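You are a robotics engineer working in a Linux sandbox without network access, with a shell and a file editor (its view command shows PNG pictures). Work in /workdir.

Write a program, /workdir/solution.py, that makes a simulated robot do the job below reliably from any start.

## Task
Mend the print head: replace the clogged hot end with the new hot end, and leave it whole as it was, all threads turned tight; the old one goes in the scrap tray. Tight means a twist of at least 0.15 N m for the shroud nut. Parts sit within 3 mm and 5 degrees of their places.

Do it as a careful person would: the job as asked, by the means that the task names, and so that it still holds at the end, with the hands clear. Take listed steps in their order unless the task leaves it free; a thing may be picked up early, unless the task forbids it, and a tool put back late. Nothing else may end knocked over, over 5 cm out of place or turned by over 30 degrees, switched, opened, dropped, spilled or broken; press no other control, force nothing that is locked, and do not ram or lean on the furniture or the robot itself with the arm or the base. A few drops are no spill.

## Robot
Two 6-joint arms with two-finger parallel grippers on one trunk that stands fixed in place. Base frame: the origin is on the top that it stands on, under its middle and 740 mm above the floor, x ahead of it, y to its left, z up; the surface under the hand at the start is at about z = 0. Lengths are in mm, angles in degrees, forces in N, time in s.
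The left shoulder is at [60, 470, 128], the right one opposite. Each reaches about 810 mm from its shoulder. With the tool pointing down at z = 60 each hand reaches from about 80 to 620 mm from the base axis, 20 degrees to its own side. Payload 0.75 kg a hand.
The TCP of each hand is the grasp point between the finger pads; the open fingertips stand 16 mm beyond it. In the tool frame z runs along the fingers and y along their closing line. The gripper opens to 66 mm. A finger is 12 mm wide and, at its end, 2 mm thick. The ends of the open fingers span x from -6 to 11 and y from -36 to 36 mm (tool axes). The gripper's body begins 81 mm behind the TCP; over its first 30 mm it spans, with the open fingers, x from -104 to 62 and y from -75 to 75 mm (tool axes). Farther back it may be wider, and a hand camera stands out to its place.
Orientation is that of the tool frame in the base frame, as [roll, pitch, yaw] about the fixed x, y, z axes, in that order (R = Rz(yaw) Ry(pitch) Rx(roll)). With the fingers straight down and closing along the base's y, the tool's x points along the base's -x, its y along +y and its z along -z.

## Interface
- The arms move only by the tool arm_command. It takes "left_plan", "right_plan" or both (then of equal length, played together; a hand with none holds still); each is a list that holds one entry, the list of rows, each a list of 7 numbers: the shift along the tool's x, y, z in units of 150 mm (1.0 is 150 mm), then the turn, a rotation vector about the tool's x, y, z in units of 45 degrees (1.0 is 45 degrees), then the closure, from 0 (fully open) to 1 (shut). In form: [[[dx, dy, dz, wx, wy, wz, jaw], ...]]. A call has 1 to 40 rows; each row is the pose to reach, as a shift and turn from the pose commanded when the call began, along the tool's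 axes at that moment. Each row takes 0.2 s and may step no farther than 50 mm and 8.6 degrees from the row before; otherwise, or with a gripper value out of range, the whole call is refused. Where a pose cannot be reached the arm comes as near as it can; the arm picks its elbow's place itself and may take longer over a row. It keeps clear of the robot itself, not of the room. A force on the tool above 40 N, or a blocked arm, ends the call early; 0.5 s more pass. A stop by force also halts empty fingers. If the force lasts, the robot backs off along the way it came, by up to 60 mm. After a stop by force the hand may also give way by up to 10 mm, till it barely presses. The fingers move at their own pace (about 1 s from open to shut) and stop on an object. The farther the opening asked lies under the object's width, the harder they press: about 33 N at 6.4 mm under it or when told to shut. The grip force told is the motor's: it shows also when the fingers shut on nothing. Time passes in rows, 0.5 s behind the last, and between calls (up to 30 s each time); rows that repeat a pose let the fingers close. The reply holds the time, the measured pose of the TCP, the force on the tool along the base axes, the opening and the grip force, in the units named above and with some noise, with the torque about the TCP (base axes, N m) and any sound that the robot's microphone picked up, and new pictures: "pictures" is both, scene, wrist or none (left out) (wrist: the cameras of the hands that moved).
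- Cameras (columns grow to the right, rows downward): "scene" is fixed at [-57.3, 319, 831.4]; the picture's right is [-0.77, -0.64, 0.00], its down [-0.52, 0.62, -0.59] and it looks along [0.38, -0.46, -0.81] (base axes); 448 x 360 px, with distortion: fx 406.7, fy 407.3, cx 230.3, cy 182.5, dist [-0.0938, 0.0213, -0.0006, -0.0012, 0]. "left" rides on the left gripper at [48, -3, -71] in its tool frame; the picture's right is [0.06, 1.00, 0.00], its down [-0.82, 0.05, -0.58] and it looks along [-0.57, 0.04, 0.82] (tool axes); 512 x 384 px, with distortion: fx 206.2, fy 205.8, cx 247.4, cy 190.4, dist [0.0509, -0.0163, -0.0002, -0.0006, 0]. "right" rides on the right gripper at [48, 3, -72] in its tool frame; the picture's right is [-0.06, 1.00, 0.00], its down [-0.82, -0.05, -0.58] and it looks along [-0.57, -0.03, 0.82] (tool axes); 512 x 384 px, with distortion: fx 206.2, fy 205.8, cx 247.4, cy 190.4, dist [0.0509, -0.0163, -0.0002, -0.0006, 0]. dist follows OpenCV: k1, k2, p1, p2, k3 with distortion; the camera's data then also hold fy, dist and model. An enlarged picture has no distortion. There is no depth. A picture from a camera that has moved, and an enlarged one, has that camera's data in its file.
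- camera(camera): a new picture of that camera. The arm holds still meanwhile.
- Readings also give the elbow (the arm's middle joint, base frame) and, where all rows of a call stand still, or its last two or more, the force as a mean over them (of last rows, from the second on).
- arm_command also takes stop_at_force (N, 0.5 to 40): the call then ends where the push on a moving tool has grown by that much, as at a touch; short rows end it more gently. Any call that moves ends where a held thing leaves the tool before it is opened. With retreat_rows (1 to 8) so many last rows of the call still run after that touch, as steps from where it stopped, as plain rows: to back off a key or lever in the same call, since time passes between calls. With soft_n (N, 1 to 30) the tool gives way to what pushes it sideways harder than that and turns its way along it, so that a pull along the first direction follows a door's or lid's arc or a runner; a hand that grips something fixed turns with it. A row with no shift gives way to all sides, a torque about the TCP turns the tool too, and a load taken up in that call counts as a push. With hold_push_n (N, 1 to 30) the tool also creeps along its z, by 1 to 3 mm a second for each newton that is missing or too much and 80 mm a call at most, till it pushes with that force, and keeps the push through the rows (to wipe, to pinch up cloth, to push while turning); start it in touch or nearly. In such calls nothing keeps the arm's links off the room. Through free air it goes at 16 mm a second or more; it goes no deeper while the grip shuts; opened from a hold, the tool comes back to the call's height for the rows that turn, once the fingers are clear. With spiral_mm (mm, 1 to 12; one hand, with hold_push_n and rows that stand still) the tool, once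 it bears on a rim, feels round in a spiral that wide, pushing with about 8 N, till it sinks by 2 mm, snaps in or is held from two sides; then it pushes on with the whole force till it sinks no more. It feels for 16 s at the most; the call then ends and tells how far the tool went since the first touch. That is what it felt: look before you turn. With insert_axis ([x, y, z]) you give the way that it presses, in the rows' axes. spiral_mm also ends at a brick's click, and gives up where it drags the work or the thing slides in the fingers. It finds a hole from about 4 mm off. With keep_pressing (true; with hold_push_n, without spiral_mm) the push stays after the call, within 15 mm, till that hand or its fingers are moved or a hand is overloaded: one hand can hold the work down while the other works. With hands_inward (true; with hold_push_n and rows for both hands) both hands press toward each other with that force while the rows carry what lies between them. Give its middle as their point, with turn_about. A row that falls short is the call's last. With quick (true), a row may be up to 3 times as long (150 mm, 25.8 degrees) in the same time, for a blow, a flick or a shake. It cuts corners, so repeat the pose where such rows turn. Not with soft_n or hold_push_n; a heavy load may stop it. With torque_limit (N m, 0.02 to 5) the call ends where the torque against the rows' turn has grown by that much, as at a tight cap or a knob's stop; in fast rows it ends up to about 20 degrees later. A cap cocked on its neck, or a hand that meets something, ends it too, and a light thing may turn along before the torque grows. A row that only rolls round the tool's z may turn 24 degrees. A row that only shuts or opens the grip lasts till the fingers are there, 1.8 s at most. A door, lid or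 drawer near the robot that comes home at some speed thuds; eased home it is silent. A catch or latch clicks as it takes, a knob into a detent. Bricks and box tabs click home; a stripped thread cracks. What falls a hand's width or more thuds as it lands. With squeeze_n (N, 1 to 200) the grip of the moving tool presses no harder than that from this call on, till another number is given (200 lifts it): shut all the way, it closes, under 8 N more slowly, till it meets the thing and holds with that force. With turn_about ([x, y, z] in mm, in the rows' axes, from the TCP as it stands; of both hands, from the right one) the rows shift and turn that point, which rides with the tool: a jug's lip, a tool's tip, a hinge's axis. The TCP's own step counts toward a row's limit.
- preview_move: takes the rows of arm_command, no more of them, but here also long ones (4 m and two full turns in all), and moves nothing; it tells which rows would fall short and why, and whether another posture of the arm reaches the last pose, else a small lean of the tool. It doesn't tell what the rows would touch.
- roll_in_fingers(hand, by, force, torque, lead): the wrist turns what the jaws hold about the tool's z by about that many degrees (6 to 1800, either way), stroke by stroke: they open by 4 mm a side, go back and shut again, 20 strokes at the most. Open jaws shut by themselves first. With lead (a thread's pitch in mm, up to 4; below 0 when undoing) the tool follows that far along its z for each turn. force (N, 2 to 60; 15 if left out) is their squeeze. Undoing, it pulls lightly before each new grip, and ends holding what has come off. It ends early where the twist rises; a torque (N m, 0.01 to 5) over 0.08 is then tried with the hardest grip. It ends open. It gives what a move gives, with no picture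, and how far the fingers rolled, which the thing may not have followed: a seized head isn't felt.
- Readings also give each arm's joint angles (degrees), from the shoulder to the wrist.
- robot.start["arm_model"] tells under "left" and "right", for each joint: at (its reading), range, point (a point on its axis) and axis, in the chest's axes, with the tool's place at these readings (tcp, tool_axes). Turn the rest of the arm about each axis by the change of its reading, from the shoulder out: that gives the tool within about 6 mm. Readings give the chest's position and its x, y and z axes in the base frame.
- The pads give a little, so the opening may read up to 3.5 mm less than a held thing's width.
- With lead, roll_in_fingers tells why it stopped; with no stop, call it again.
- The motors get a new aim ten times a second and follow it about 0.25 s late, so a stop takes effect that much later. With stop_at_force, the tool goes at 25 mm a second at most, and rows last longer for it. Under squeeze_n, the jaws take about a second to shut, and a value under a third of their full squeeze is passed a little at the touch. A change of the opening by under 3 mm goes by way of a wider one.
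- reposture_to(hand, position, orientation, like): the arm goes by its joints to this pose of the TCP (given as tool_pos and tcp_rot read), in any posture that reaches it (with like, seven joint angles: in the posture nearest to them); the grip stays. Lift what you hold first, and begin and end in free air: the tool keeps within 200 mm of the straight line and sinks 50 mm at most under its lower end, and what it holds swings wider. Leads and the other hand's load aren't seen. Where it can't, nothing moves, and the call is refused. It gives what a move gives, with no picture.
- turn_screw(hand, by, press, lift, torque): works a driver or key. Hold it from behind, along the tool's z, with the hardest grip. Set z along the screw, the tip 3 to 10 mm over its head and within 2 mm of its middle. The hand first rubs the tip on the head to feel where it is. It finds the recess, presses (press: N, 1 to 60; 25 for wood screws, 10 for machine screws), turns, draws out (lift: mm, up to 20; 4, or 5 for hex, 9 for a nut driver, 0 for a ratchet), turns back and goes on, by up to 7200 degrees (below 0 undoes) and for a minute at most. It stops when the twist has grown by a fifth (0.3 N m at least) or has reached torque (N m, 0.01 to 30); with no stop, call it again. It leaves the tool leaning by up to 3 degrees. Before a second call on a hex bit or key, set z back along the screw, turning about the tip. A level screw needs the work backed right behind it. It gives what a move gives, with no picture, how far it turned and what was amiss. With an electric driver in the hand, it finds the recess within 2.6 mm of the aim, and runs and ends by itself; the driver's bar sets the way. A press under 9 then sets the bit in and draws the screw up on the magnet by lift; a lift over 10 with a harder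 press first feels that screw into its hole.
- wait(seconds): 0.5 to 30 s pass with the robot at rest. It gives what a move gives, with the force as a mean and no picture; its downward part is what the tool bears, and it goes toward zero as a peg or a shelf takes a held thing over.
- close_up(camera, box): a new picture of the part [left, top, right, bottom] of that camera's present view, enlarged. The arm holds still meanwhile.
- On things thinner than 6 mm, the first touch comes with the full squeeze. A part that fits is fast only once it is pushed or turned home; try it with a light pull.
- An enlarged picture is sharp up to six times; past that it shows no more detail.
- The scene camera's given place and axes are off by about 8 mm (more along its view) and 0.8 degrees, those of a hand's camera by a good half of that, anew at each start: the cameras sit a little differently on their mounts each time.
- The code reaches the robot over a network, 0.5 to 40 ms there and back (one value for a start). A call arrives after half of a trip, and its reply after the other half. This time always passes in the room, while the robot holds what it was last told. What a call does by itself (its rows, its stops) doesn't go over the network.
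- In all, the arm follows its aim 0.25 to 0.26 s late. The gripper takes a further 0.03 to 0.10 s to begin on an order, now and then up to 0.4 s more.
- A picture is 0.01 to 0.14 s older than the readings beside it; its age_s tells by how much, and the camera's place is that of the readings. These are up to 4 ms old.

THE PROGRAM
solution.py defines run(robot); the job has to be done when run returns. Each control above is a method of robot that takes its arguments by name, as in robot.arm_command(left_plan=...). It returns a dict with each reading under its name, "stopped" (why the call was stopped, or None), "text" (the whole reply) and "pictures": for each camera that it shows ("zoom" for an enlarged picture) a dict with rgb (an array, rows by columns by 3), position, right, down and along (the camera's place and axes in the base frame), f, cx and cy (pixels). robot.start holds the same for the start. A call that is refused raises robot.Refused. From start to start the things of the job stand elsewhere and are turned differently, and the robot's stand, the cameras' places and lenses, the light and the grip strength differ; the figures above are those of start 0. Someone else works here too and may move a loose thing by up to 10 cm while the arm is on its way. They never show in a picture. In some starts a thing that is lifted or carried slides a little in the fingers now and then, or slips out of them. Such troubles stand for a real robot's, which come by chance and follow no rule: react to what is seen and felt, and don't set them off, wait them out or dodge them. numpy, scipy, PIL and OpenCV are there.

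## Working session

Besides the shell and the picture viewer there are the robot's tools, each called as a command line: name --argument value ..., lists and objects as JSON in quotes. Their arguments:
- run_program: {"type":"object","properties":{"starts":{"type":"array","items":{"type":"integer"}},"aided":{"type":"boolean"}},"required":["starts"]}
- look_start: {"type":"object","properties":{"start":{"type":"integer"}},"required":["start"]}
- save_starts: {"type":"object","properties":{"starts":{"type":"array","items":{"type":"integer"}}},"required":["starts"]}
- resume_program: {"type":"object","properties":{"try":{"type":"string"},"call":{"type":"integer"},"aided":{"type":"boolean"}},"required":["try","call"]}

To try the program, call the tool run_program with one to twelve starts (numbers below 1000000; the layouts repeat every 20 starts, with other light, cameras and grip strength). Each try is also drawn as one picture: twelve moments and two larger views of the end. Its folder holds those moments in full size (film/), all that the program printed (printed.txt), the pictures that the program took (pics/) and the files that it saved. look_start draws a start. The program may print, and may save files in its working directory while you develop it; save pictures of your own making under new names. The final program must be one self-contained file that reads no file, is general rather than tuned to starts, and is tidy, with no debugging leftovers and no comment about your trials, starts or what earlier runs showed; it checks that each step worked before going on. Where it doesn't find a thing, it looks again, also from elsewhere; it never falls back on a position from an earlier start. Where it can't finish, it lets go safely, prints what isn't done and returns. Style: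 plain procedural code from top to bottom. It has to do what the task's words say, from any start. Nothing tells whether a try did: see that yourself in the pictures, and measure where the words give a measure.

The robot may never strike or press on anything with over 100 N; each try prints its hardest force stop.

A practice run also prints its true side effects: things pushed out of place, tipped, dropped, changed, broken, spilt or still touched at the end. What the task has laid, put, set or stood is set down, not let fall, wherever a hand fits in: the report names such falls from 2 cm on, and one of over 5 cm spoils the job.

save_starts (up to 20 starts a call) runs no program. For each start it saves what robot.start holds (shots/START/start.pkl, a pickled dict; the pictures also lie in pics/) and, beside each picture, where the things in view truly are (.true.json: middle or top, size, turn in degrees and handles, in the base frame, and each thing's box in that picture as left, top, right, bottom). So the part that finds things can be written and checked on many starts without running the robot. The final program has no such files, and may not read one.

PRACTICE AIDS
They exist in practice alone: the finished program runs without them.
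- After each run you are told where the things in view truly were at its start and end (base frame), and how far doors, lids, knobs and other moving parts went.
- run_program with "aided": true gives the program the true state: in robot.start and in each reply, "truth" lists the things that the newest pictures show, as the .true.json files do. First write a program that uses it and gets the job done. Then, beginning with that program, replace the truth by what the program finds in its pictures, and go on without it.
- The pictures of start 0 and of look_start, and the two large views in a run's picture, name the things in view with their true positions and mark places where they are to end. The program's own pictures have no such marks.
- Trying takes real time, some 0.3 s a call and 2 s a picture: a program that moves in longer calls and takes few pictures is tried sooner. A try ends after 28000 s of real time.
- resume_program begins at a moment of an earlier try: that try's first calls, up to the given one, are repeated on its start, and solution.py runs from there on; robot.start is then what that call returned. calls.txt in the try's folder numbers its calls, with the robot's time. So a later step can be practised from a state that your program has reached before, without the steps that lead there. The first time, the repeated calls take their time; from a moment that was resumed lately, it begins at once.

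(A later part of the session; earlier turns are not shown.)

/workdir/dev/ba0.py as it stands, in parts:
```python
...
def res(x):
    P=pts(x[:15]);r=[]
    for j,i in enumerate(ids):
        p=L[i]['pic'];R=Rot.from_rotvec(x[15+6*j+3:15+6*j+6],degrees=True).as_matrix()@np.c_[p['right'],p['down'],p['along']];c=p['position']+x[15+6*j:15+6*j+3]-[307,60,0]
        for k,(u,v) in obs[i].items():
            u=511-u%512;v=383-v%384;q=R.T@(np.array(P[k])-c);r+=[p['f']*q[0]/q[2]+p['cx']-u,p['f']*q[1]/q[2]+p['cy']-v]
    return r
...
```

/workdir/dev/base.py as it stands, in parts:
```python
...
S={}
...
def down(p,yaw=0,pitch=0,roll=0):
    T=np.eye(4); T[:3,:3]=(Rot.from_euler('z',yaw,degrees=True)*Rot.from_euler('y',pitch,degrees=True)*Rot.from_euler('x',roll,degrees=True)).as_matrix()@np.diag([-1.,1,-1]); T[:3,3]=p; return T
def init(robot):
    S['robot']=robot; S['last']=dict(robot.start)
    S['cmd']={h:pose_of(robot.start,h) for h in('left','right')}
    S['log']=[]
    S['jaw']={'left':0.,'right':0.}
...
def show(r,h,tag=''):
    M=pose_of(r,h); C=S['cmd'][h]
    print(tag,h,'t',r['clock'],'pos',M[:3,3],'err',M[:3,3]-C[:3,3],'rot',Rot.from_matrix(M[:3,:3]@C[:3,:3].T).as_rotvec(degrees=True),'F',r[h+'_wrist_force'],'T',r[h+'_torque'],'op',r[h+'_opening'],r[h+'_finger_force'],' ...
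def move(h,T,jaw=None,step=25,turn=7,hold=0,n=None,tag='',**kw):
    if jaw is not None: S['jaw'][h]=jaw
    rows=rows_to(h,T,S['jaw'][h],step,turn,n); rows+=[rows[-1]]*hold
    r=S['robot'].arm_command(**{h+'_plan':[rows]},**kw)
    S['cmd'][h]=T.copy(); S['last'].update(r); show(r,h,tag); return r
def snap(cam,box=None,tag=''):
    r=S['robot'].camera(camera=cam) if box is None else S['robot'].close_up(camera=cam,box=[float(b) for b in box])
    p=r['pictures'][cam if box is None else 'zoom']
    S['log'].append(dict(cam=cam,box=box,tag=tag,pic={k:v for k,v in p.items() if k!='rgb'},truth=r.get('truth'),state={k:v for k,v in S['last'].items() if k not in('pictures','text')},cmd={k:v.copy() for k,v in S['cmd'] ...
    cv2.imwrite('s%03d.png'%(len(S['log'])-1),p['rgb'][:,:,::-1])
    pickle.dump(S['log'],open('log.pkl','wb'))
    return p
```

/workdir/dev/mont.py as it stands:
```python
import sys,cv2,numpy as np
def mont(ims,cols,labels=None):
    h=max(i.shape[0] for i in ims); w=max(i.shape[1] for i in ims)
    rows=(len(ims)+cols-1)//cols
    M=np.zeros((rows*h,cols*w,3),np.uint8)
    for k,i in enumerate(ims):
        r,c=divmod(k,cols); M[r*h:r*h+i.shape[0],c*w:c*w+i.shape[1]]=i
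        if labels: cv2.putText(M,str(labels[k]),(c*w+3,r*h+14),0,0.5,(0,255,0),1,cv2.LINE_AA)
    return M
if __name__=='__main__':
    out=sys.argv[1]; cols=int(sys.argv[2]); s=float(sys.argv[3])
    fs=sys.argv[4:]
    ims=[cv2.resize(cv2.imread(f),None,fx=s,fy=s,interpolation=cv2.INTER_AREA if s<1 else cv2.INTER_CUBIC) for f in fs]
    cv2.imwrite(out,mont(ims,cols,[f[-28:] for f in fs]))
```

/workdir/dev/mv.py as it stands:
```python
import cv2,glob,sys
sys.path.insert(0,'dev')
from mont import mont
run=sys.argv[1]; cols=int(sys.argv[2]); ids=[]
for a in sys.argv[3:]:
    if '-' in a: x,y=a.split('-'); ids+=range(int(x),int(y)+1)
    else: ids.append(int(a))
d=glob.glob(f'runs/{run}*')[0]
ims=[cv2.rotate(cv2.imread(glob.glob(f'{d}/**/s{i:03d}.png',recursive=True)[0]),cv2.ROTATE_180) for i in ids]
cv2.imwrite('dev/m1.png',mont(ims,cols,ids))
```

View /workdir/dev/m1.png

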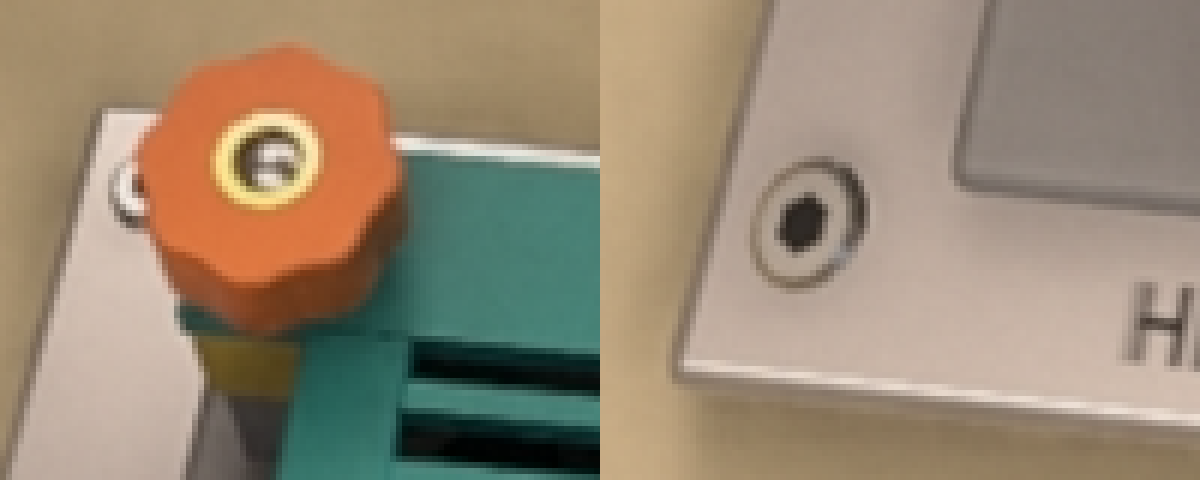

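```bash
cd /workdir; mkdir -p src; cat > src/a_geom.py <<'E'
import cv2
import numpy as np
from scipy.ndimage import gaussian_filter1d
from scipy.spatial.transform import Rotation


# ---------------------------------------------------------------- poses (4 x 4, mm and degrees)

def pose(shift=(0, 0, 0), turn=(0, 0, 0)):
    T = np.eye(4)
    T[:3, :3] = cv2.Rodrigues(np.radians(np.array(turn, float)))[0]
    T[:3, 3] = shift
    return T


def inv(T):
    out = np.eye(4)
    out[:3, :3] = T[:3, :3].T
    out[:3, 3] = -T[:3, :3].T @ T[:3, 3]
    return out


def apply(T, points):
    return np.asarray(points, float) @ T[:3, :3].T + T[:3, 3]


def turn_of(T):
    return Rotation.from_matrix(T[:3, :3]).as_rotvec(degrees=True)


def yaw_of(T):
    return np.degrees(np.arctan2(T[1, 0] - T[0, 1], T[0, 0] + T[1, 1]))


def tilt_of(T):
    return np.degrees(np.arccos(np.clip(T[2, 2], -1, 1)))


def wrap(angle, period=360):
    return (angle + period / 2) % period - period / 2


def norm(v):
    return np.linalg.norm(v, axis=-1)


def unit(v):
    return v / np.maximum(norm(v), 1e-9)[..., None]


# ---------------------------------------------------------------- solids

def loft(paint, low, high, weight=1.0, spacing=2.0):
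    """A solid between two rings of points, with its face planes and sample points on its edges."""
    low, high = np.array(low, float), np.array(high, float)
    up = unit(np.cross(low - low.mean(0), np.roll(low, -1, 0) - low.mean(0)).sum(0))
    if up @ (high - low).mean(0) < 0:
        low, high, up = low[::-1], high[::-1], -up
    low_next, high_next = np.roll(low, -1, 0), np.roll(high, -1, 0)
    sides = unit(np.cross(high_next - low, high - low_next))
    edges = []
    for i, side in enumerate(sides):
        edges += [(low[i], low_next[i], -up, side), (high[i], high_next[i], up, side),
                  (low[i], high[i], sides[i - 1], side)]
    samples = []
    for a, b, first, second in edges:
        count = int(norm(b - a) / spacing + 0.87)
        samples += [(a + (b - a) * (k + 0.5) / count, unit(b - a), first, second) for k in range(count)]
    normals = np.vstack([sides, up, -up])
    offsets = (normals * np.vstack([low, high[0], low[0]])).sum(1)
    return dict(paint=paint, normals=normals, offsets=offsets, samples=np.array(samples).reshape(-1, 4, 3),
                corners=np.vstack([low, high]), weight=weight)


def prism(paint, outline, z0, z1, **options):
    return loft(paint, [(x, y, z0) for x, y in outline], [(x, y, z1) for x, y in outline], **options)


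def box(paint, x0, x1, y0, y1, z0, z1, **options):
    return prism(paint, [(x0, y0), (x1, y0), (x1, y1), (x0, y1)], z0, z1, **options)


def ring(radius, x=0.0, y=0.0, count=20):
    angles = np.arange(count) * 2 * np.pi / count
    return np.c_[x + radius * np.cos(angles), y + radius * np.sin(angles)]


def rod(paint, x0, x1, r0, r1=None, **options):
    """A cylinder or cone along x."""
    return loft(paint, [(x0, y, z) for y, z in ring(r0)], [(x1, y, z) for y, z in ring(r1 or r0)], **options)


def body(*solids):
    """Joins solids; edges buried in another solid, or flush with one of the same paint, are left out."""
    samples, paints, weights = [], [], []
    for solid in solids:
        keep = np.full(len(solid["samples"]), solid["weight"] > 0)
        for other in solids:
            if other is not solid:
                outside = (solid["samples"][:, 0] @ other["normals"].T - other["offsets"]).max(1)
                keep &= outside > (0.05 if other["paint"] == solid["paint"] else -0.05)
        samples.append(solid["samples"][keep])
        paints += [PAINT[solid["paint"]]] * keep.sum()
        weights += [solid["weight"]] * keep.sum()
    return dict(solids=solids, samples=np.vstack(samples), paints=np.array(paints).reshape(-1, 3),
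                weights=np.array(weights), corners=np.vstack([s["corners"] for s in solids]))


def cast(origin, rays, scene, shrink=0.0):
    """Distance (in ray lengths) and paint of the first solid that each ray meets."""
    nearest = np.full(len(rays), np.inf)
    paints = np.tile(PAINT["table"], (len(rays), 1))
    for shape, T in scene:
        start, local = apply(inv(T), origin), rays @ T[:3, :3]
        for solid in shape["solids"]:
            slope = local @ solid["normals"].T + 1e-12
            reach = (solid["offsets"] - shrink - solid["normals"] @ start) / slope
            enter = np.where(slope < 0, reach, 0).max(1)
            hit = (enter < np.where(slope > 0, reach, np.inf).min(1)) & (enter < nearest)
            nearest[hit], paints[hit] = enter[hit], PAINT[solid["paint"]]
    return nearest, paints


# Paints as log(red / green), log(blue / green) and log brightness.
PAINT = dict(table=(0.14, -0.24, 5.1), steel=(0.09, -0.07, 5.1), grey=(0.08, -0.06, 4.9), black=(0.10, -0.13, 3.8),
             teal=(-0.65, -0.10, 4.6), orange=(0.58, -0.55, 4.8), yellow=(0.20, -0.80, 4.7), brass=(0.28, -0.85, 4.9),
             blue=(-0.40, 0.45, 4.4), red=(1.10, -0.10, 4.0), purple=(0.45, 0.55, 4.7))
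E
cat > src/c_fit.py <<'E'


# ---------------------------------------------------------------- fitting shapes to pictures

def make_view(picture, camera_pose=None):
    given = np.eye(4)
    given[:3, :3] = Rotation.from_matrix(np.c_[picture["right"], picture["down"], picture["along"]]).as_matrix()
    given[:3, 3] = picture["position"]
    return dict(rgb=picture["rgb"].astype(np.float32), f=picture["f"], centre=np.array([picture["cx"], picture["cy"]]),
                given=given, T=given if camera_pose is None else camera_pose, fingers=[])


def project(view, points):
    local = apply(inv(view["T"]), points)
    return view["f"] * local[..., :2] / np.maximum(local[..., 2:], 1.0) + view["centre"]


def rays_of(view, pixels):
    flat = (np.asarray(pixels, float) - view["centre"]) / view["f"]
    return np.concatenate([flat, np.ones_like(flat[..., :1])], -1) @ view["T"][:3, :3].T


def on_level(view, pixels, z):
    """Where the pixels' rays meet the level plane at height z."""
    rays, eye = rays_of(view, pixels), view["T"][:3, 3]
    return eye + rays * (z - eye[2]) / np.minimum(rays[..., 2:], -1e-3)


def colours(rgb):
    logs = np.log(rgb + 15.0)
    return np.stack([logs[..., 0] - logs[..., 1], logs[..., 2] - logs[..., 1], logs.mean(-1)], -1)


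def visible_edges(view, group, others):
    """Edge points of the group that the view should show: place, picture normal, colour step, weight."""
    eye = view["T"][:3, 3]
    samples = np.vstack([shape["samples"] @ T[:3, :3].T + np.outer([1, 0, 0, 0], T[:3, 3]) for shape, T in group])
    paints = np.vstack([shape["paints"] for shape, _ in group])
    weights = np.concatenate([shape["weights"] for shape, _ in group])
    facing = np.einsum("nij,nj->ni", samples[:, 2:], unit(eye - samples[:, 0]))
    outline = (facing > 0).sum(1) == 1
    crease = (facing.min(1) > 0.08) & ((samples[:, 2] * samples[:, 3]).sum(1) < 0.7)
    pixels = project(view, samples[:, 0])
    keep = (outline | crease) & (pixels > 4).all(1) & (pixels < np.array(view["rgb"].shape[1::-1]) - 5).all(1)
    scene = group + others + [(shape, view["T"] @ T) for shape, T in view["fingers"]]
    keep[keep] = cast(eye, samples[keep, 0] - eye, scene, 0.1)[0] > 0.997
    samples, paints, weights, outline, pixels = (a[keep] for a in (samples, paints, weights, outline, pixels))
    points = samples[:, 0]
    normals = unit(project(view, points + 0.1 * samples[:, 1]) - pixels) @ np.array([[0.0, 1], [-1, 0]])
    outward = project(view, points + 0.1 * (samples[:, 2] + samples[:, 3])) - pixels
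    normals *= np.where((normals * outward).sum(1) < 0, -1, 1)[:, None]
    beside = np.vstack([pixels + 1.5 * normals, pixels - 1.5 * normals])
    depth, found = cast(eye, rays_of(view, beside), scene)
    clear = depth.reshape(2, -1).min(0) > apply(inv(view["T"]), points)[:, 2] - 6
    steps = np.where(outline[:, None], found[:len(points)] - paints, 0.0)
    return points[clear], normals[clear], steps[clear], weights[clear]


def edge_responses(view, pixels, normals, steps, reach):
    """How much the picture looks like each expected edge, pixel by pixel along its normal."""
    along = np.arange(-reach - 6, reach + 7)[None, :, None] * normals[:, None]
    profile = 0
    for side in (-2, -1, 0, 1, 2):
        grid = (pixels[:, None] + along + side * normals[:, None, ::-1] * [1, -1]).astype(np.float32)
        profile = profile + cv2.remap(view["rgb"], grid, None, cv2.INTER_LINEAR, borderMode=cv2.BORDER_REPLICATE) / 5
    slope = gaussian_filter1d(profile, 1.0, axis=1, order=1) / (gaussian_filter1d(profile, 5.0, axis=1) + 15)
    slope = np.stack([slope[..., 0] - slope[..., 1], slope[..., 2] - slope[..., 1], slope.mean(-1)], -1)[:, 6:-6]
    scaled = steps / COLOUR_SPREAD
    known = norm(scaled) > 2
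    signed = np.einsum("nkc,nc->nk", slope / COLOUR_SPREAD, scaled) / np.maximum(norm(scaled), 1)[:, None] ** 2
    return np.where(known[:, None], np.maximum(signed, 0) * 4, np.abs(slope[..., 2]) * 6), known


def edge_candidates(response):
    """Offsets and strengths of the peaks in each row of responses."""
    left, middle, right = response[:, :-2], response[:, 1:-1], response[:, 2:]
    peak = (middle > left) & (middle >= right) & (middle > 0.15)
    fine = 0.5 * (right - left) / np.maximum(2 * middle - left - right, 1e-6)
    offsets = np.arange(middle.shape[1]) - middle.shape[1] // 2 + np.where(peak, fine, 0)
    return offsets, np.where(peak, np.tanh(1.5 * middle), 0)


def edge_jacobian(view, points, normals, frame):
    """Pixels along each normal for a shift (mm) and turn (degrees) along the frame's own axes."""
    local = apply(inv(view["T"]), points)
    pull = np.c_[normals, -(normals * local[:, :2]).sum(1) / local[:, 2]] * view["f"] / local[:, 2:]
    pull = pull @ view["T"][:3, :3].T @ frame[:3, :3]
    return np.c_[pull, np.radians(np.cross(apply(inv(frame), points), pull))]


def match_edges(view, group, others, frame, reach):
    points, normals, steps, weights = visible_edges(view, group, others)
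    if len(points) < 8:
        return None
    response, known = edge_responses(view, project(view, points), normals, steps, reach)
    offsets, strengths = edge_candidates(response)
    return dict(J=edge_jacobian(view, points, normals, frame), offsets=offsets, strengths=strengths,
                weights=weights * np.where(known, 1.0, 0.5), points=points, normals=normals, known=known)


def nearest_peaks(match, moved, width):
    gaps = match["offsets"] - moved[:, None]
    merit = match["strengths"] * np.exp(-0.5 * (gaps / width) ** 2)
    best = (np.arange(len(gaps)), merit.argmax(1))
    return gaps[best], merit[best]


def fit(view, group, others, frame, slack, reaches=(16, 8, 4)):
    """Moves a rigid group of shapes till its edges lie on those in the picture.

    slack holds the expected errors along and about the frame's axes. Returns the
    move (in base axes), the share of edges found and the remaining doubt per axis.
    """
    total, prior = np.eye(4), np.diag(1.0 / np.array(slack, float) ** 2)
    share, normal = 0.0, prior
    for reach in reaches:
        here = total @ frame
        match = match_edges(view, [(shape, total @ T) for shape, T in group], others, here, reach + 1)
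        if match is None:
            return np.eye(4), 0.0, np.array(slack, float)
        so_far = inv(frame) @ here
        so_far, step, J = np.r_[so_far[:3, 3], turn_of(so_far)], np.zeros(6), match["J"]
        for width in np.geomspace(0.6 * reach, 0.3 * reach, 8):
            gaps, merit = nearest_peaks(match, J @ step, width)
            weights = merit * match["weights"] / max(width, 1.5) ** 2
            normal = J.T @ (J * weights[:, None]) + prior
            step += np.linalg.solve(normal, J.T @ (weights * gaps) - prior @ (so_far + step))
        total = here @ pose(step[:3], step[3:]) @ inv(frame)
        share = np.average(np.minimum(1, 2 * nearest_peaks(match, J @ step, 1.2)[1]), weights=match["weights"])
    return total, share, np.sqrt(np.diag(np.linalg.inv(normal)))


COLOUR_SPREAD = np.array([0.04, 0.04, 0.25])
E
cat > dev/lib.py <<'E'
import glob,pickle,sys,os
sys.path.insert(0,'/workdir/dev')
from mont import mont
for _f in sorted(glob.glob('/workdir/src/[a-y]_*.py')): exec(compile(open(_f).read(),_f,'exec'))
np.set_printoptions(precision=2,suppress=True,linewidth=220)
def load(run):
    d=glob.glob(f'/workdir/runs/{run}*')[0]; L=pickle.load(open(d+'/log.pkl','rb'))
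    for i,l in enumerate(L): l['file']=f'{d}/s{i:03d}.png'
    return L
def getview(l):
    p=dict(l['pic']); p['rgb']=cv2.imread(l['file'])[:,:,::-1]
    if 'dist' in p:
        K=np.array([[p['f'],0,p['cx']],[0,p['fy'],p['cy']],[0,0,1]]);K2=K.copy();K2[1,1]=p['f']
        p['rgb']=cv2.undistort(np.ascontiguousarray(p['rgb']),K,np.array(p['dist']),None,K2)
    return make_view(p)
def rpose(r,h):
    T=np.eye(4); T[:3,:3]=Rotation.from_euler('xyz',r[h+'_tcp_rot'],degrees=True).as_matrix(); T[:3,3]=r[h+'_tool_pos']; return T
def overlay(view,group,others=[],s=2,rot=True,gain=1):
    im=cv2.resize(np.clip(255*(view['rgb'][:,:,::-1]/255)**(1/gain),0,255).astype(np.uint8),None,fx=s,fy=s,interpolation=cv2.INTER_CUBIC)
    m=match_edges(view,group,others,np.eye(4),5) if group else None
    if m is not None:
        g,mer=nearest_peaks(m,np.zeros(len(m['J'])),1.2)
        for p,k in zip(project(view,m['points']),mer):
            q=((p+.5)*s-.5)
            if s>=2: cv2.circle(im,tuple(np.round(q*16).astype(int)),14,(0,255,0) if k>.3 else (255,0,255),-1,cv2.LINE_AA,4)
            else: im[int(round(q[1])),int(round(q[0]))]=(0,255,0) if k>.3 else (255,0,255)
    return cv2.rotate(im,cv2.ROTATE_180) if rot else im
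def bundle(items,P,free,reaches=(12,8,6,4,4,4),sig=3.0,verbose=True):
    """items: dicts(view, build(P)->group in object frame, T object pose, others, slack). Refines P[free] and each T."""
    P=dict(P);P0=dict(P);n=len(free)
    for it in items: it.setdefault('T0',it['T'].copy())
    for reach in reaches:
        Ms=[];cache={}
        for it in items:
            b=it['build']
            if b not in cache:
                g=b(P);base=np.vstack([apply(T,s['samples'][:,0]) for s,T in g]);D=[]
                for k in free:
                    g2=b({**P,k:P[k]+1e-4});D.append((np.vstack([apply(T,s['samples'][:,0]) for s,T in g2])-base)/1e-4)
                from scipy.spatial import cKDTree
                cache[b]=(g,cKDTree(base),np.array(D).reshape(n,len(base),3))
            g,tree,D=cache[b]
            m=match_edges(it['view'],[(s,it['T']@T) for s,T in g],it.get('others',[]),it['T'],reach+1)
            idx=tree.query(apply(inv(it['T']),m['points']))[1]
            m['G']=np.einsum('knc,nc->nk',D[:,idx],m['J'][:,:3]);Ms.append(m)
        N=n+6*len(items);x=np.zeros(N)
        for width in np.geomspace(.6*reach,.3*reach,6):
            A=np.zeros((N,N));bb=np.zeros(N)
            A[:n,:n]+=np.eye(n)/sig**2;bb[:n]-=(np.array([P[k]-P0[k] for k in free])+x[:n])/sig**2
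            for j,(m,it) in enumerate(zip(Ms,items)):
                ix=np.r_[np.arange(n),n+6*j+np.arange(6)];J=np.c_[m['G'],m['J']]
                g,mer=nearest_peaks(m,J@x[ix],width);w=mer*m['weights']/max(width,1.5)**2
                A[np.ix_(ix,ix)]+=J.T@(J*w[:,None]);bb[ix]+=J.T@(w*g)
                pr=1/np.array(it.get('slack',[20,20,20,8,8,8]),float)**2;d=inv(it['T0'])@it['T']
                A[ix[n:],ix[n:]]+=pr;bb[ix[n:]]-=pr*(np.r_[d[:3,3],turn_of(d)]+x[ix[n:]])
                it['share']=np.average(np.minimum(1,2*mer),weights=m['weights']);it['rms']=np.sqrt(np.average(g**2,weights=mer+1e-12))
            x+=np.linalg.solve(A,bb)
        for i,k in enumerate(free): P[k]+=x[i]
        for j,it in enumerate(items): it['T']=it['T']@pose(x[n+6*j:n+6*j+3],x[n+6*j+3:n+6*j+6])
    sd=np.sqrt(np.diag(np.linalg.inv(A)))
    if verbose:
        print(', '.join(f'{k}={P[k]:.2f}' for k in free));print('sd',sd[:n]);print('share',np.array([it['share'] for it in items]));print('rms',np.array([it['rms'] for it in items]))
    return P
E
cat > dev/model.py <<'E'
from lib import *
P=dict(px0=-104,px1=36,py=62.5,pz=8,sx0=-94,sx1=26,sy=54.5,sz=11,sr=2.4,ux0=-89,ux1=23,uy=42.5,uz=16,
 hx0=-58.5,hx1=8,hbx=-8,hy=25.5,hby=37,hz=55,hz0=38,hfz=46,gx0=-45.5,gp=6.6,gw=3.6,gy=17,nr=10.4,na=.55,nz=69,nz0=59,nb=4.6,nh=2.6,y1=0,y2=0,st=29,cy=37,cx=7,cz0=35,cz1=51)
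def plate(P):
    p=type('o',(),P)
    s=[box('steel',p.px0,p.px1,-p.py,p.py,p.pz-.1,p.pz,spacing=3),box('grey',p.ux0,p.ux1,-p.uy,p.uy,p.uz-.1,p.uz,spacing=3)]
    s+=[prism('black',ring(p.sr,x,y,12),p.sz-.02,p.sz) for x in(p.sx0,p.sx1) for y in(-p.sy,p.sy)]
    return body(*s)
def nut(P):
    p=type('o',(),P);a=np.arange(48)*2*np.pi/48
    return body(prism('orange',ring(p.nr+p.na*np.cos(8*a),count=48),p.nz0-62,p.nz-62),prism('brass',ring(p.nb),p.nz-62,p.nz-61.98))
def shroud(P):
    p=type('o',(),P)
    s=[box('teal',p.hx0,p.hbx+1,-p.hy,p.hy,p.hfz,p.hz),box('teal',p.hbx,p.hx1,-p.hby,p.hby,p.cz1,p.hz),box('teal',p.hx0,p.hbx,-p.hy,-p.hy+3,p.hz0,p.hz),box('teal',p.hx0,p.hbx,p.hy-3,p.hy,p.hz0,p.hz)]
    s+=[box('black',p.gx0+k*p.gp,p.gx0+k*p.gp+p.gw,-p.gy,p.gy,p.hz,p.hz+.02,spacing=4) for k in range(6)]
    return body(*s)
def clamp(P):
    p=type('o',(),P)
    return body(box('yellow',-p.cx,p.cx,-p.cy,p.cy,p.cz0,p.cz1))
I=np.eye(4)
OLD=body(box('black',-82,18,-11,11,18,42,weight=0),box('grey',-7,7,-36,36,15,35,weight=0))
def whole(P):
    n=nut(P)
    return [(plate(P),I),(shroud(P),I),(clamp(P),I),(OLD,I),(n,pose((0,P['st'],62),(0,0,P['y1']))),(n,pose((0,-P['st'],62),(0,0,P['y2'])))]
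E
cat > dev/t1.py <<'E'
from model import *
import time
L=load('003')
E=np.array([[-5.6,-4.5,4.6,-2.2,-1.2,1.7],[-4.8,-5.3,2.8,-2.1,-0.8,1.5],[-4.3,-5.2,2.,-1.9,-1.,1.5],[-3.6,-3.8,5.2,-2.3,-2.9,1.7],[-6.8,-8.8,1.4,1.9,-1.6,0.6],[-7.,-6.1,3.1,-0.,-2.5,2.5],[-7.1,-6.,3.2,-2.9,0.4,0.3]])
items=[]
for i,e in zip(range(7,20,2),E):
    v=getview(L[i]);T=v['T'].copy();T[:3,:3]=pose(turn=e[3:])[:3,:3]@T[:3,:3];T[:3,3]+=e[:3];v['T']=T
    items.append(dict(view=v,build=whole,T=pose((307,60,0))))
t=time.time()
P2=bundle(items,P,[k for k in P if k not in('hz','st')])
print(time.time()-t)
ims=[overlay(it['view'],[(s,it['T']@T) for s,T in whole(P2)]) for it in items]
cv2.imwrite('dev/m1.png',mont([ims[2],ims[4]],2))
E
python3 dev/t1.py
```

```text
px0=-102.56, px1=33.21, py=61.12, pz=11.67, sx0=-92.72, sx1=22.81, sy=52.78, sz=15.43, sr=1.72, ux0=-89.70, ux1=21.71, uy=41.84, uz=18.95, hx0=-58.26, hx1=9.45, hbx=-8.53, hy=23.74, hby=36.88, hz0=41.50, hfz=44.84, gx0=-45.15, gp=6.80, gw=2.91, gy=16.40, nr=10.42, na=0.43, nz=70.54, nz0=60.50, nb=4.41, nh=2.60, y1=0.30, y2=0.06, cy=36.71, cx=7.10, cz0=37.58, cz1=53.61
sd [0.19 0.27 0.11 0.23 0.18 0.25 0.1  0.22 0.04 0.17 0.35 0.08 0.23 0.1  0.1  0.2  0.12 0.17 0.43 0.21 0.08 0.02 0.05 0.08 0.03 0.04 0.17 0.17 0.04 3.   0.87 0.79 0.1  0.17 0.35 0.29]
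share [0.91 0.82 0.86 0.89 0.91 0.96 0.83]
rms [0.44 0.59 0.56 0.57 0.49 0.48 0.53]
10.264315605163574
```

View /workdir/dev/m1.png

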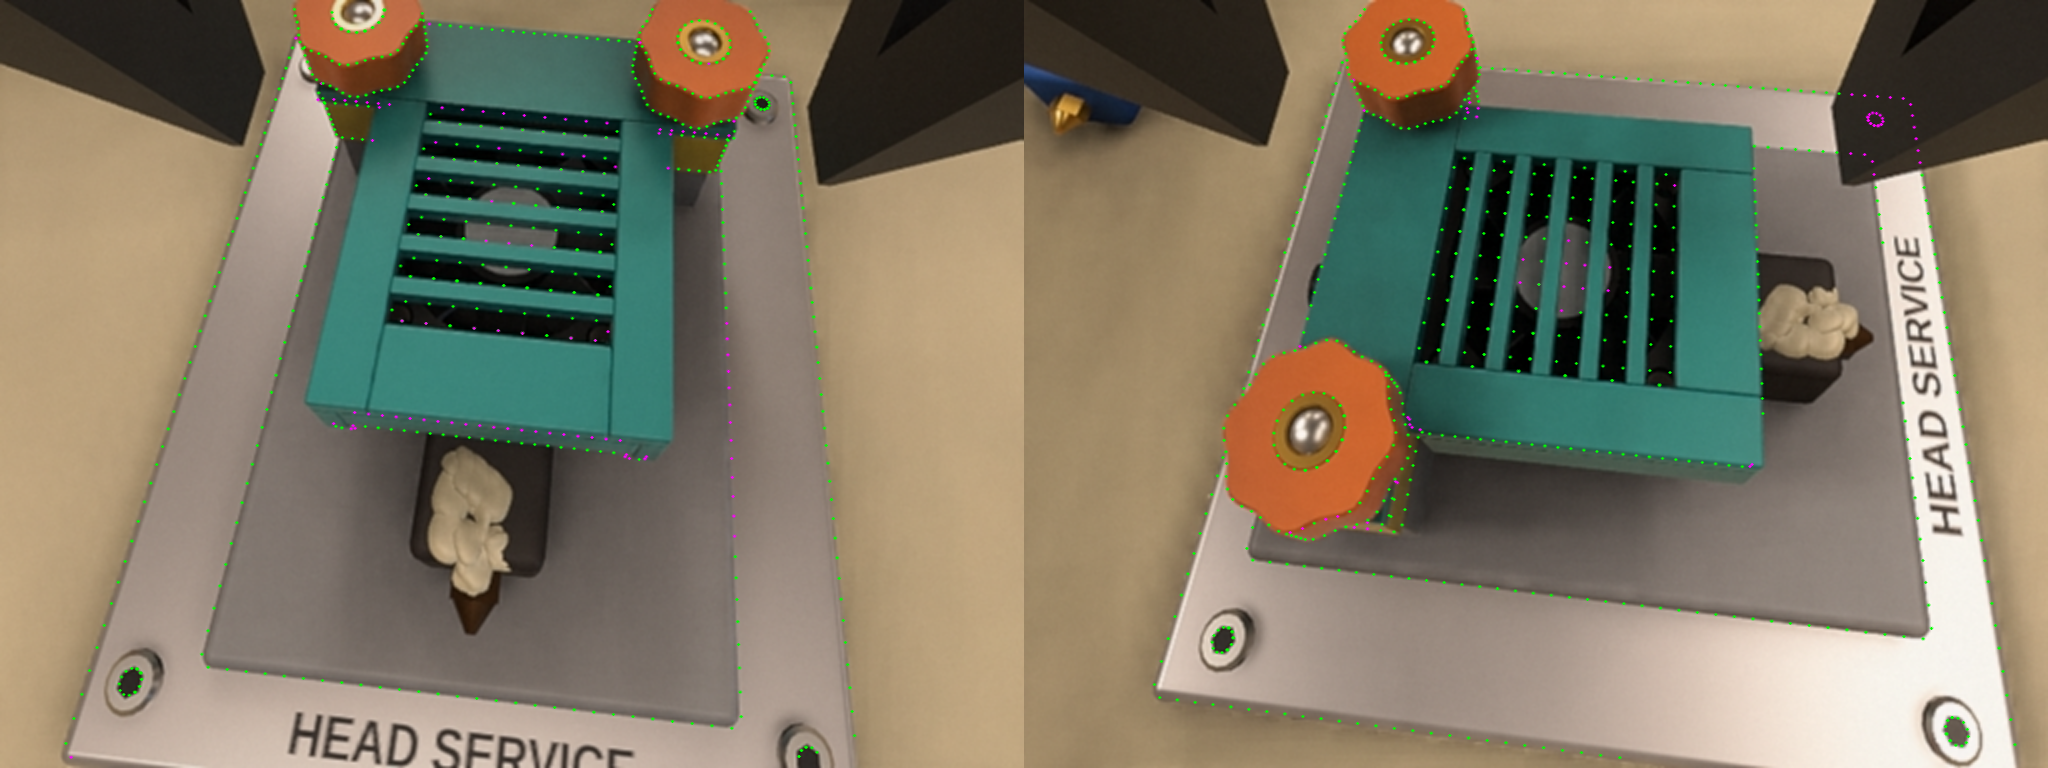

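```bash
cd /workdir; cat dev/base.py > solution.py; cat >> solution.py <<'E'
def run(robot):
    init(robot)
    B=[90,0,410,240]
    r=move('right',down([250,-300,250]))
    move('left',down([250,250,120]))
    snap('left',[0,0,512,384],'full')
    for j in [0,.25,.5,.7,.9]:
        move('left',down([250,250,120]),jaw=j,hold=4); snap('left',[130,100,370,280],'finger')
    move('left',down([280,60,115]),jaw=0)
    for yaw in [0,30,60,90,60,30,0,-30,-60,-90,-120,-150,-180,-210,-180,-90,0]:
        move('left',down([280,60,115],yaw),turn=15,tag='roll'); snap('left',B,'roll')
    for ax in range(3):
        for d in [2,4,6,8,10,20,18,16,14,12,10,0]:
            p=np.array([280.,60,115]);p[ax]+=d
            move('left',down(p),tag=f'ax{ax} {d}'); snap('left',B,f'ax{ax} {d}')
    for ax in range(2):
        for d in [2,4,8,4,2,0,-4,-8,-4,0]:
            move('left',down([280,60,115],0,d*(ax==1),d*(ax==0)),tag=f'rot{ax} {d}'); snap('left',B,f'rot{ax} {d}')
    for k in range(3):
        r=robot.wait(seconds=2);S['last'].update(r);show(r,'left','wait');snap('left',B,'wait')
E
```

```text
(no output)
```

run_program --starts '[0,31]'

```text
start 0: the program ran to its end; ended at 83 s after 166 calls; force stops 0; side effects: none; picture: runs/005_start0/film.png
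truly, at the start (base frame, mm): new hot end middle [399.0, -24.0, 11.0], turned 178.0 degrees; neck clamp middle [307.0, 60.0, 43.0], turned -90.0 degrees; cooling fan middle [279.0, 60.0, 46.0], turned -90.0 degrees; fan shroud middle [282.0, 60.0, 46.0], turned -90.0 degrees; shroud nut middle [307.0, 89.0, 62.0], turned -90.0 degrees; shroud nut middle [307.0, 31.0, 62.0], turned -90.0 degrees; clogged hot end middle [275.0, 60.0, 29.0], turned -90.0 degrees; scrap top [252.0, -220.0, 4.0], turned -117.0 degrees; scrap tray middle [252.0, -220.0, 12.0], turned -117.0 degrees; leaflet middle [566.0, 5.0, 133.0], turned -94.0 degrees
truly, at the end (base frame, mm): new hot end middle [399.0, -24.0, 11.0], turned 178.0 degrees; neck clamp middle [307.0, 60.0, 43.0], turned -90.0 degrees; cooling fan middle [279.0, 60.0, 46.0], turned -90.0 degrees; fan shroud middle [282.0, 60.0, 46.0], turned -90.0 degrees; shroud nut middle [307.0, 89.0, 62.0], turned -90.0 degrees; shroud nut middle [307.0, 31.0, 62.0], turned -90.0 degrees; clogged hot end middle [275.0, 60.0, 29.0], turned -90.0 degrees; scrap top [252.0, -220.0, 4.0], turned -117.0 degrees; scrap tray middle [252.0, -220.0, 12.0], turned -117.0 degrees; leaflet middle [566.0, 5.0, 133.0], turned -94.0 degrees
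 0.0 q [61.7, 22.7, 0.0, 80.1, -0.2, 77.1, 61.8] None
rot1 2 left t 68.6 pos [278.7  61.2 116.2] err [-1.3  1.2  1.2] rot [ 0.  -0.4  0.1] F [-2.7, 4.6, -1.7] T [-0.14, -0.09, 0.05] op 66.0 0.1 q [61.2, 23.3, 0.0, 79.1, 1.4, 78.4, 61.0] None
rot1 4 left t 69.4 pos [279.   61.1 115.8] err [-1.   1.1  0.8] rot [ 0.  -0.6  0.1] F [-3.0, 5.6, -1.5] T [-0.13, -0.12, 0.02] op 66.0 0.0 q [60.5, 24.0, 0.0, 78.1, 3.1, 79.6, 60.0] None
rot1 8 left t 70.1 pos [279.   61.4 116.7] err [-1.   1.4  1.7] rot [-0.1  -0.5   0.01] F [-2.7, 4.9, -0.6] T [-0.08, -0.09, 0.02] op 66.0 0.1 q [59.0, 25.3, 0.0, 76.0, 6.5, 82.5, 57.9] None
rot1 4 left t 70.9 pos [280.3  59.6 110.1] err [ 0.3 -0.4 -4.9] rot [ 0.5   0.5  -0.14] F [3.8, -6.7, 0.7] T [0.08, 0.05, 0.01] op 66.0 0.2 q [60.2, 25.3, 0.0, 77.1, 3.7, 80.3, 59.4] None
rot1 2 left t 71.6 pos [280.6  59.  108.9] err [ 0.6 -1.  -6.1] rot [ 0.7   0.6  -0.13] F [4.2, -7.3, 0.7] T [0.13, 0.1, -0.01] op 66.0 0.2 q [60.9, 24.9, 0.0, 77.9, 2.0, 79.1, 60.3] None
rot1 0 left t 72.4 pos [280.8  59.  108.8] err [ 0.8 -1.  -6.2] rot [ 0.7  0.3 -0.2] F [4.2, -7.0, 1.4] T [0.14, 0.06, 0.03] op 66.0 0.1 q [61.7, 24.2, 0.0, 79.1, 0.0, 77.5, 61.5] None
rot1 -4 left t 73.1 pos [280.7  59.  108.9] err [ 0.7 -1.  -6.1] rot [ 0.6   0.4  -0.26] F [3.5, -6.9, 0.4] T [0.12, 0.08, -0.04] op 66.0 0.0 q [63.2, 22.9, 0.0, 81.2, -3.6, 74.9, 63.8] None
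rot1 -8 left t 73.8 pos [280.7  59.2 108.7] err [ 0.7 -0.8 -6.3] rot [ 0.79  0.7  -0.09] F [3.6, -7.1, 0.7] T [0.11, 0.07, 0.02] op 66.0 0.0 q [64.7, 22.0, 0.0, 82.9, -7.2, 72.9, 66.5] None
rot1 -4 left t 74.6 pos [279.4  62.  110.2] err [-0.6  2.  -4.8] rot [ 0.6  -0.3  -0.06] F [-1.1, 3.0, -1.9] T [-0.11, -0.08, 0.0] op 66.0 0.1 q [63.5, 22.0, 0.0, 82.4, -4.2, 74.3, 64.5] None
rot1 0 left t 75.4 pos [279.7  62.1 115.8] err [-0.3  2.1  0.8] rot [ 0.2 -0.4  0. ] F [-2.8, 6.0, -1.1] T [-0.1, -0.05, 0.02] op 66.0 0.0 q [61.9, 22.7, 0.0, 80.0, -0.4, 77.3, 61.9] None
wait left t 77.9 pos [279.7  61.3 116.2] err [-0.3  1.3  1.2] rot [ 0.1 -0.3  0. ] F [-2.7, 4.4, -1.0] T [-0.12, -0.08, 0.01] op 66.0 0.0 q [61.9, 22.8, 0.0, 79.8, -0.3, 77.4, 61.9] None
wait left t 80.5 pos [279.9  61.1 116.4] err [-0.1  1.1  1.4] rot [ 0.1 -0.3  0. ] F [-2.4, 3.6, -1.0] T [-0.06, -0.06, 0.0] op 66.0 0.1 q [61.9, 22.8, 0.0, 79.7, -0.3, 77.4, 61.9] None
wait left t 83.0 pos [280.   60.8 116.5] err [0.  0.8 1.5] rot [ 0.1 -0.3  0. ] F [-1.3, 3.6, -0.9] T [-0.08, -0.08, 0.01] op 66.0 0.1 q [61.8, 22.9, 0.0, 79.7, -0.3, 77.5, 61.9] None

start 31: the program ran to its end; ended at 86 s after 166 calls; force stops 0; side effects: none; picture: runs/005_start31/film.png
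truly, at the start (base frame, mm): new hot end middle [381.0, -15.0, 11.0], turned -19.0 degrees; neck clamp middle [307.0, 60.0, 43.0], turned -90.0 degrees; cooling fan middle [279.0, 60.0, 46.0], turned -90.0 degrees; fan shroud middle [282.0, 60.0, 46.0], turned -90.0 degrees; shroud nut middle [307.0, 89.0, 62.0], turned -90.0 degrees; shroud nut middle [307.0, 31.0, 62.0], turned -90.0 degrees; clogged hot end middle [275.0, 60.0, 29.0], turned -90.0 degrees; scrap top [356.0, -286.0, 4.0], turned -103.0 degrees; scrap tray middle [356.0, -286.0, 12.0], turned -103.0 degrees; leaflet middle [527.0, 73.0, 133.0], turned -92.0 degrees
truly, at the end (base frame, mm): new hot end middle [381.0, -15.0, 11.0], turned -19.0 degrees; neck clamp middle [307.0, 60.0, 43.0], turned -90.0 degrees; cooling fan middle [279.0, 60.0, 46.0], turned -90.0 degrees; fan shroud middle [282.0, 60.0, 46.0], turned -90.0 degrees; shroud nut middle [307.0, 89.0, 62.0], turned -90.0 degrees; shroud nut middle [307.0, 31.0, 62.0], turned -90.0 degrees; clogged hot end middle [275.0, 60.0, 29.0], turned -90.0 degrees; scrap top [356.0, -286.0, 4.0], turned -103.0 degrees; leaflet middle [527.0, 73.0, 133.0], turned -92.0 degrees; scrap tray middle [356.0, -286.0, 12.0], turned -103.0 degrees
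.02] op 65.5 0.1 q [61.7, 22.6, 0.0, 80.0, -0.1, 77.0, 61.9] None
rot1 2 left t 70.6 pos [280.   61.1 116.5] err [0.  1.1 1.5] rot [-0.2  -0.3  -0.19] F [-2.5, 5.3, -1.5] T [-0.11, -0.07, 0.01] op 65.5 0.0 q [61.0, 23.4, 0.0, 78.9, 1.7, 78.5, 60.4] None
rot1 4 left t 71.4 pos [279.3  60.3 116.7] err [-0.7  0.3  1.7] rot [-0.1  -0.5  -0.09] F [-2.8, 4.8, -1.1] T [-0.1, -0.13, 0.03] op 65.5 0.0 q [60.5, 24.1, 0.0, 77.7, 3.2, 79.9, 59.8] None
rot1 8 left t 72.3 pos [280.3  61.1 116.3] err [0.3 1.1 1.3] rot [-0.2  -0.4   0.03] F [-3.5, 5.1, -1.0] T [-0.06, -0.11, 0.03] op 65.5 0.1 q [58.9, 25.5, 0.0, 75.8, 6.7, 82.5, 57.7] None
rot1 4 left t 73.1 pos [281.4  58.9 110.1] err [ 1.4 -1.1 -4.9] rot [ 0.7   0.5  -0.15] F [3.5, -5.5, 0.6] T [0.11, 0.11, 0.01] op 65.5 0.1 q [60.2, 25.6, 0.0, 76.6, 3.7, 80.6, 59.3] None
rot1 2 left t 73.8 pos [282.   60.2 108.1] err [ 2.   0.2 -6.9] rot [ 1.1   0.7  -0.05] F [3.8, -5.5, -0.8] T [0.13, 0.1, 0.0] op 65.5 0.0 q [60.8, 25.2, 0.0, 77.7, 1.9, 79.4, 60.4] None
rot1 0 left t 74.6 pos [281.   59.3 107.4] err [ 1.  -0.7 -7.6] rot [ 0.9   0.7  -0.01] F [3.9, -7.3, 0.1] T [0.13, 0.1, 0.05] op 65.5 0.0 q [61.6, 24.5, 0.0, 78.8, 0.2, 77.8, 61.5] None
rot1 -4 left t 75.4 pos [280.4  59.  107.8] err [ 0.4 -1.  -7.2] rot [ 0.8   0.6  -0.05] F [3.2, -6.6, 0.2] T [0.11, 0.08, 0.03] op 65.5 0.0 q [63.3, 23.1, 0.0, 81.1, -3.5, 75.1, 64.1] None
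rot1 -8 left t 76.2 pos [280.4  58.9 108. ] err [ 0.4 -1.1 -7. ] rot [0.99 0.5  0.13] F [3.4, -5.8, 0.2] T [0.15, 0.11, 0.04] op 65.5 0.2 q [64.9, 22.1, 0.0, 82.9, -7.5, 72.9, 66.9] None
rot1 -4 left t 77.0 pos [280.4  61.3 112.1] err [ 0.4  1.3 -2.9] rot [ 0.5  -0.3   0.04] F [-1.5, 3.0, -1.7] T [-0.11, -0.11, 0.01] op 65.5 0.1 q [63.4, 22.1, 0.0, 81.9, -4.2, 74.6, 64.5] None
rot1 0 left t 77.8 pos [280.6  61.3 116.6] err [0.6 1.3 1.6] rot [ 0.2 -0.7  0.2] F [-3.1, 4.9, -0.9] T [-0.13, -0.1, 0.0] op 65.5 0.0 q [61.9, 22.8, 0.0, 79.8, -0.6, 77.3, 62.2] None
wait left t 80.3 pos [280.4  61.  116.8] err [0.4 1.  1.8] rot [ 0.1 -0.6  0.2] F [-2.2, 4.8, -1.2] T [-0.1, -0.1, -0.01] op 65.5 0.2 q [61.9, 22.8, 0.0, 79.7, -0.5, 77.4, 62.2] None
wait left t 82.9 pos [280.7  60.7 116.9] err [0.7 0.7 1.9] rot [ 0.1 -0.6  0.2] F [-1.7, 3.4, -0.4] T [-0.09, -0.07, -0.01] op 65.5 0.1 q [61.9, 22.9, 0.0, 79.6, -0.5, 77.4, 62.2] None
wait left t 85.5 pos [280.8  60.5 116.9] err [0.8 0.5 1.9] rot [ 0.1 -0.6  0.2] F [-1.5, 3.2, -1.0] T [-0.06, -0.07, 0.01] op 65.5 0.0 q [61.9, 22.9, 0.0, 79.5, -0.5, 77.4, 62.2] None
```

```bash
cd /workdir; python3 - <<'E'
s=open('src/c_fit.py').read()
s=s.replace('''def fit(view''','''def best_slide(match, reach):
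    """The plain shift in the picture that brings most edges onto peaks."""
    strengths = gaussian_filter1d(match["strengths"], 2.0, axis=1, mode="constant") * match["weights"][:, None]
    slides = np.mgrid[-reach:reach + 1:2, -reach:reach + 1:2].reshape(2, -1).T
    slides = slides[norm(slides) <= reach]
    columns = np.rint(slides @ match["normals"].T).astype(int) + reach
    votes = strengths[np.arange(len(strengths)), columns].sum(1)
    return slides[np.argmax(votes * (1 - 0.15 * (norm(slides) / reach) ** 2))]


def fit(view''')
s=s.replace('''        for width in np.geomspace(0.6 * reach, 0.3 * reach, 8):
''','''        if reach > 16:
            wanted = match["normals"] @ best_slide(match, reach)
            step = np.linalg.solve(J.T @ J / len(J) / 4 + prior, J.T @ wanted / len(J) / 4)
        for width in np.geomspace(0.6, 0.3, 8) * min(reach, 14):
''')
open('src/c_fit.py','w').write(s)
s=open('dev/model.py').read()
i=s.index('P=dict');j=s.index('def plate')
s=s[:i]+'''P=dict(px0=-102.7,px1=33.1,py=61,pz=10,sx0=-92.8,sx1=22.8,sy=52.9,sz=14,sr=1.75,ux0=-89.8,ux1=21.8,uy=41.9,uz=17.6,
 hx0=-58.3,hx1=8.4,hbx=-7.5,hy=23.75,hby=37,hz=53.5,hbz=55,hz0=39,hfz=43,gx0=-45.9,gx1=-41.5,gp=6.8,gw=2.6,gy=16.8,gz=51.5,nr=10.42,na=.45,nz=69,nz0=59,nb=4.4,y1=0,y2=0,st=29,cy=37,cx=7,cz0=35,cz1=51)
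'''+s[j:]
i=s.index('def shroud');j=s.index('def clamp')
s=s[:i]+'''def shroud(P):
    p=type('o',(),P)
    s=[box('teal',p.hx0,p.gx0,-p.hy,p.hy,p.gz,p.hz),box('teal',p.hx0,p.hx0+2.4,-p.hy,p.hy,p.hfz,p.hz),box('teal',p.hbx,p.hx1,-p.hby,p.hby,p.cz1,p.hbz)]
    for k in(-1,1):
        s+=[box('teal',p.hx0,p.hbx,k*p.hy,k*(p.hy-2.4),p.hz0,p.hz),box('teal',p.hx0,p.hbx,k*p.hy,k*p.gy,p.gz,p.hz)]
    s+=[box('teal',p.gx1+k*p.gp,p.gx1+k*p.gp+p.gw,-p.gy,p.gy,p.gz,p.hz,spacing=4) for k in range(5)]
    return body(*s)
'''+s[j:]
s=s.replace("OLD=body(","OLD=body(box('black',-48,-8,-20,20,41,51,weight=0),")
open('dev/model.py','w').write(s)
E
cat > dev/t2.py <<'E'
from model import *
import time
H=pose((307,60,0))
items=[]
g=[(s,H@T) for s,T in whole(P)]
for run,ids in(('003',range(7,20,2)),('005_start0',[7,9,14,15,17,18]),('005_start31',[6,8,9,13,15,16,18,19])):
  L=load(run)
  for i in ids:
    v=getview(L[i]);t=time.time()
    D,share,sd=fit(v,g,[],H@pose((-30,0,40)),[10,10,10,4,4,4],(44,24,12,6,4))
    print(i,round(share,2),round(time.time()-t,2),end='; ')
    items.append(dict(view=v,build=whole,T=D@H))
P2=bundle(items,P,[k for k in P if k not in('nz','st')],reaches=(6,4,4,3))
pickle.dump(P2,open('dev/P.pkl','wb'))
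E
python3 dev/t2.py; python3 dev/mv.py 005_start31 3 0-5
```

```text
7 0.89 0.27; 9 0.8 0.14; 11 0.86 0.18; 13 0.78 0.18; 15 0.81 0.18; 17 0.88 0.17; 19 0.48 0.17; 7 0.85 0.23; 9 0.84 0.18; 14 0.87 0.18; 15 0.85 0.19; 17 0.85 0.15; 18 0.86 0.17; 6 0.89 0.21; 8 0.91 0.16; 9 0.9 0.19; 13 0.88 0.2; 15 0.85 0.21; 16 0.9 0.19; 18 0.87 0.22; 19 0.86 0.2; px0=-102.89, px1=33.50, py=61.26, pz=9.51, sx0=-92.90, sx1=23.05, sy=52.98, sz=13.41, sr=1.68, ux0=-89.98, ux1=22.07, uy=42.06, uz=16.49, hx0=-57.50, hx1=8.97, hbx=-8.28, hy=25.90, hby=36.88, hz=55.92, hbz=55.06, hz0=37.48, hfz=41.17, gx0=-45.64, gx1=-42.00, gp=6.81, gw=3.36, gy=16.69, gz=52.67, nr=10.44, na=0.43, nz0=59.09, nb=4.43, y1=0.28, y2=-0.03, cy=36.85, cx=7.00, cz0=35.48, cz1=51.74
sd [0.14 0.12 0.08 0.22 0.13 0.11 0.07 0.22 0.03 0.11 0.15 0.06 0.21 0.13 0.05 0.05 0.11 0.13 0.09 0.13 0.72 0.76 0.05 0.05 0.01 0.04 0.04 0.12 0.02 0.02 0.11 0.02 0.47 0.46 0.07 0.11 0.36 0.19]
share [0.9  0.87 0.89 0.88 0.87 0.94 0.44 0.89 0.91 0.93 0.87 0.91 0.91 0.91 0.93 0.91 0.93 0.87 0.91 0.91 0.92]
rms [0.35 0.4  0.43 0.42 0.42 0.38 0.64 0.38 0.42 0.38 0.39 0.38 0.37 0.35 0.35 0.36 0.33 0.42 0.43 0.42 0.35]
```

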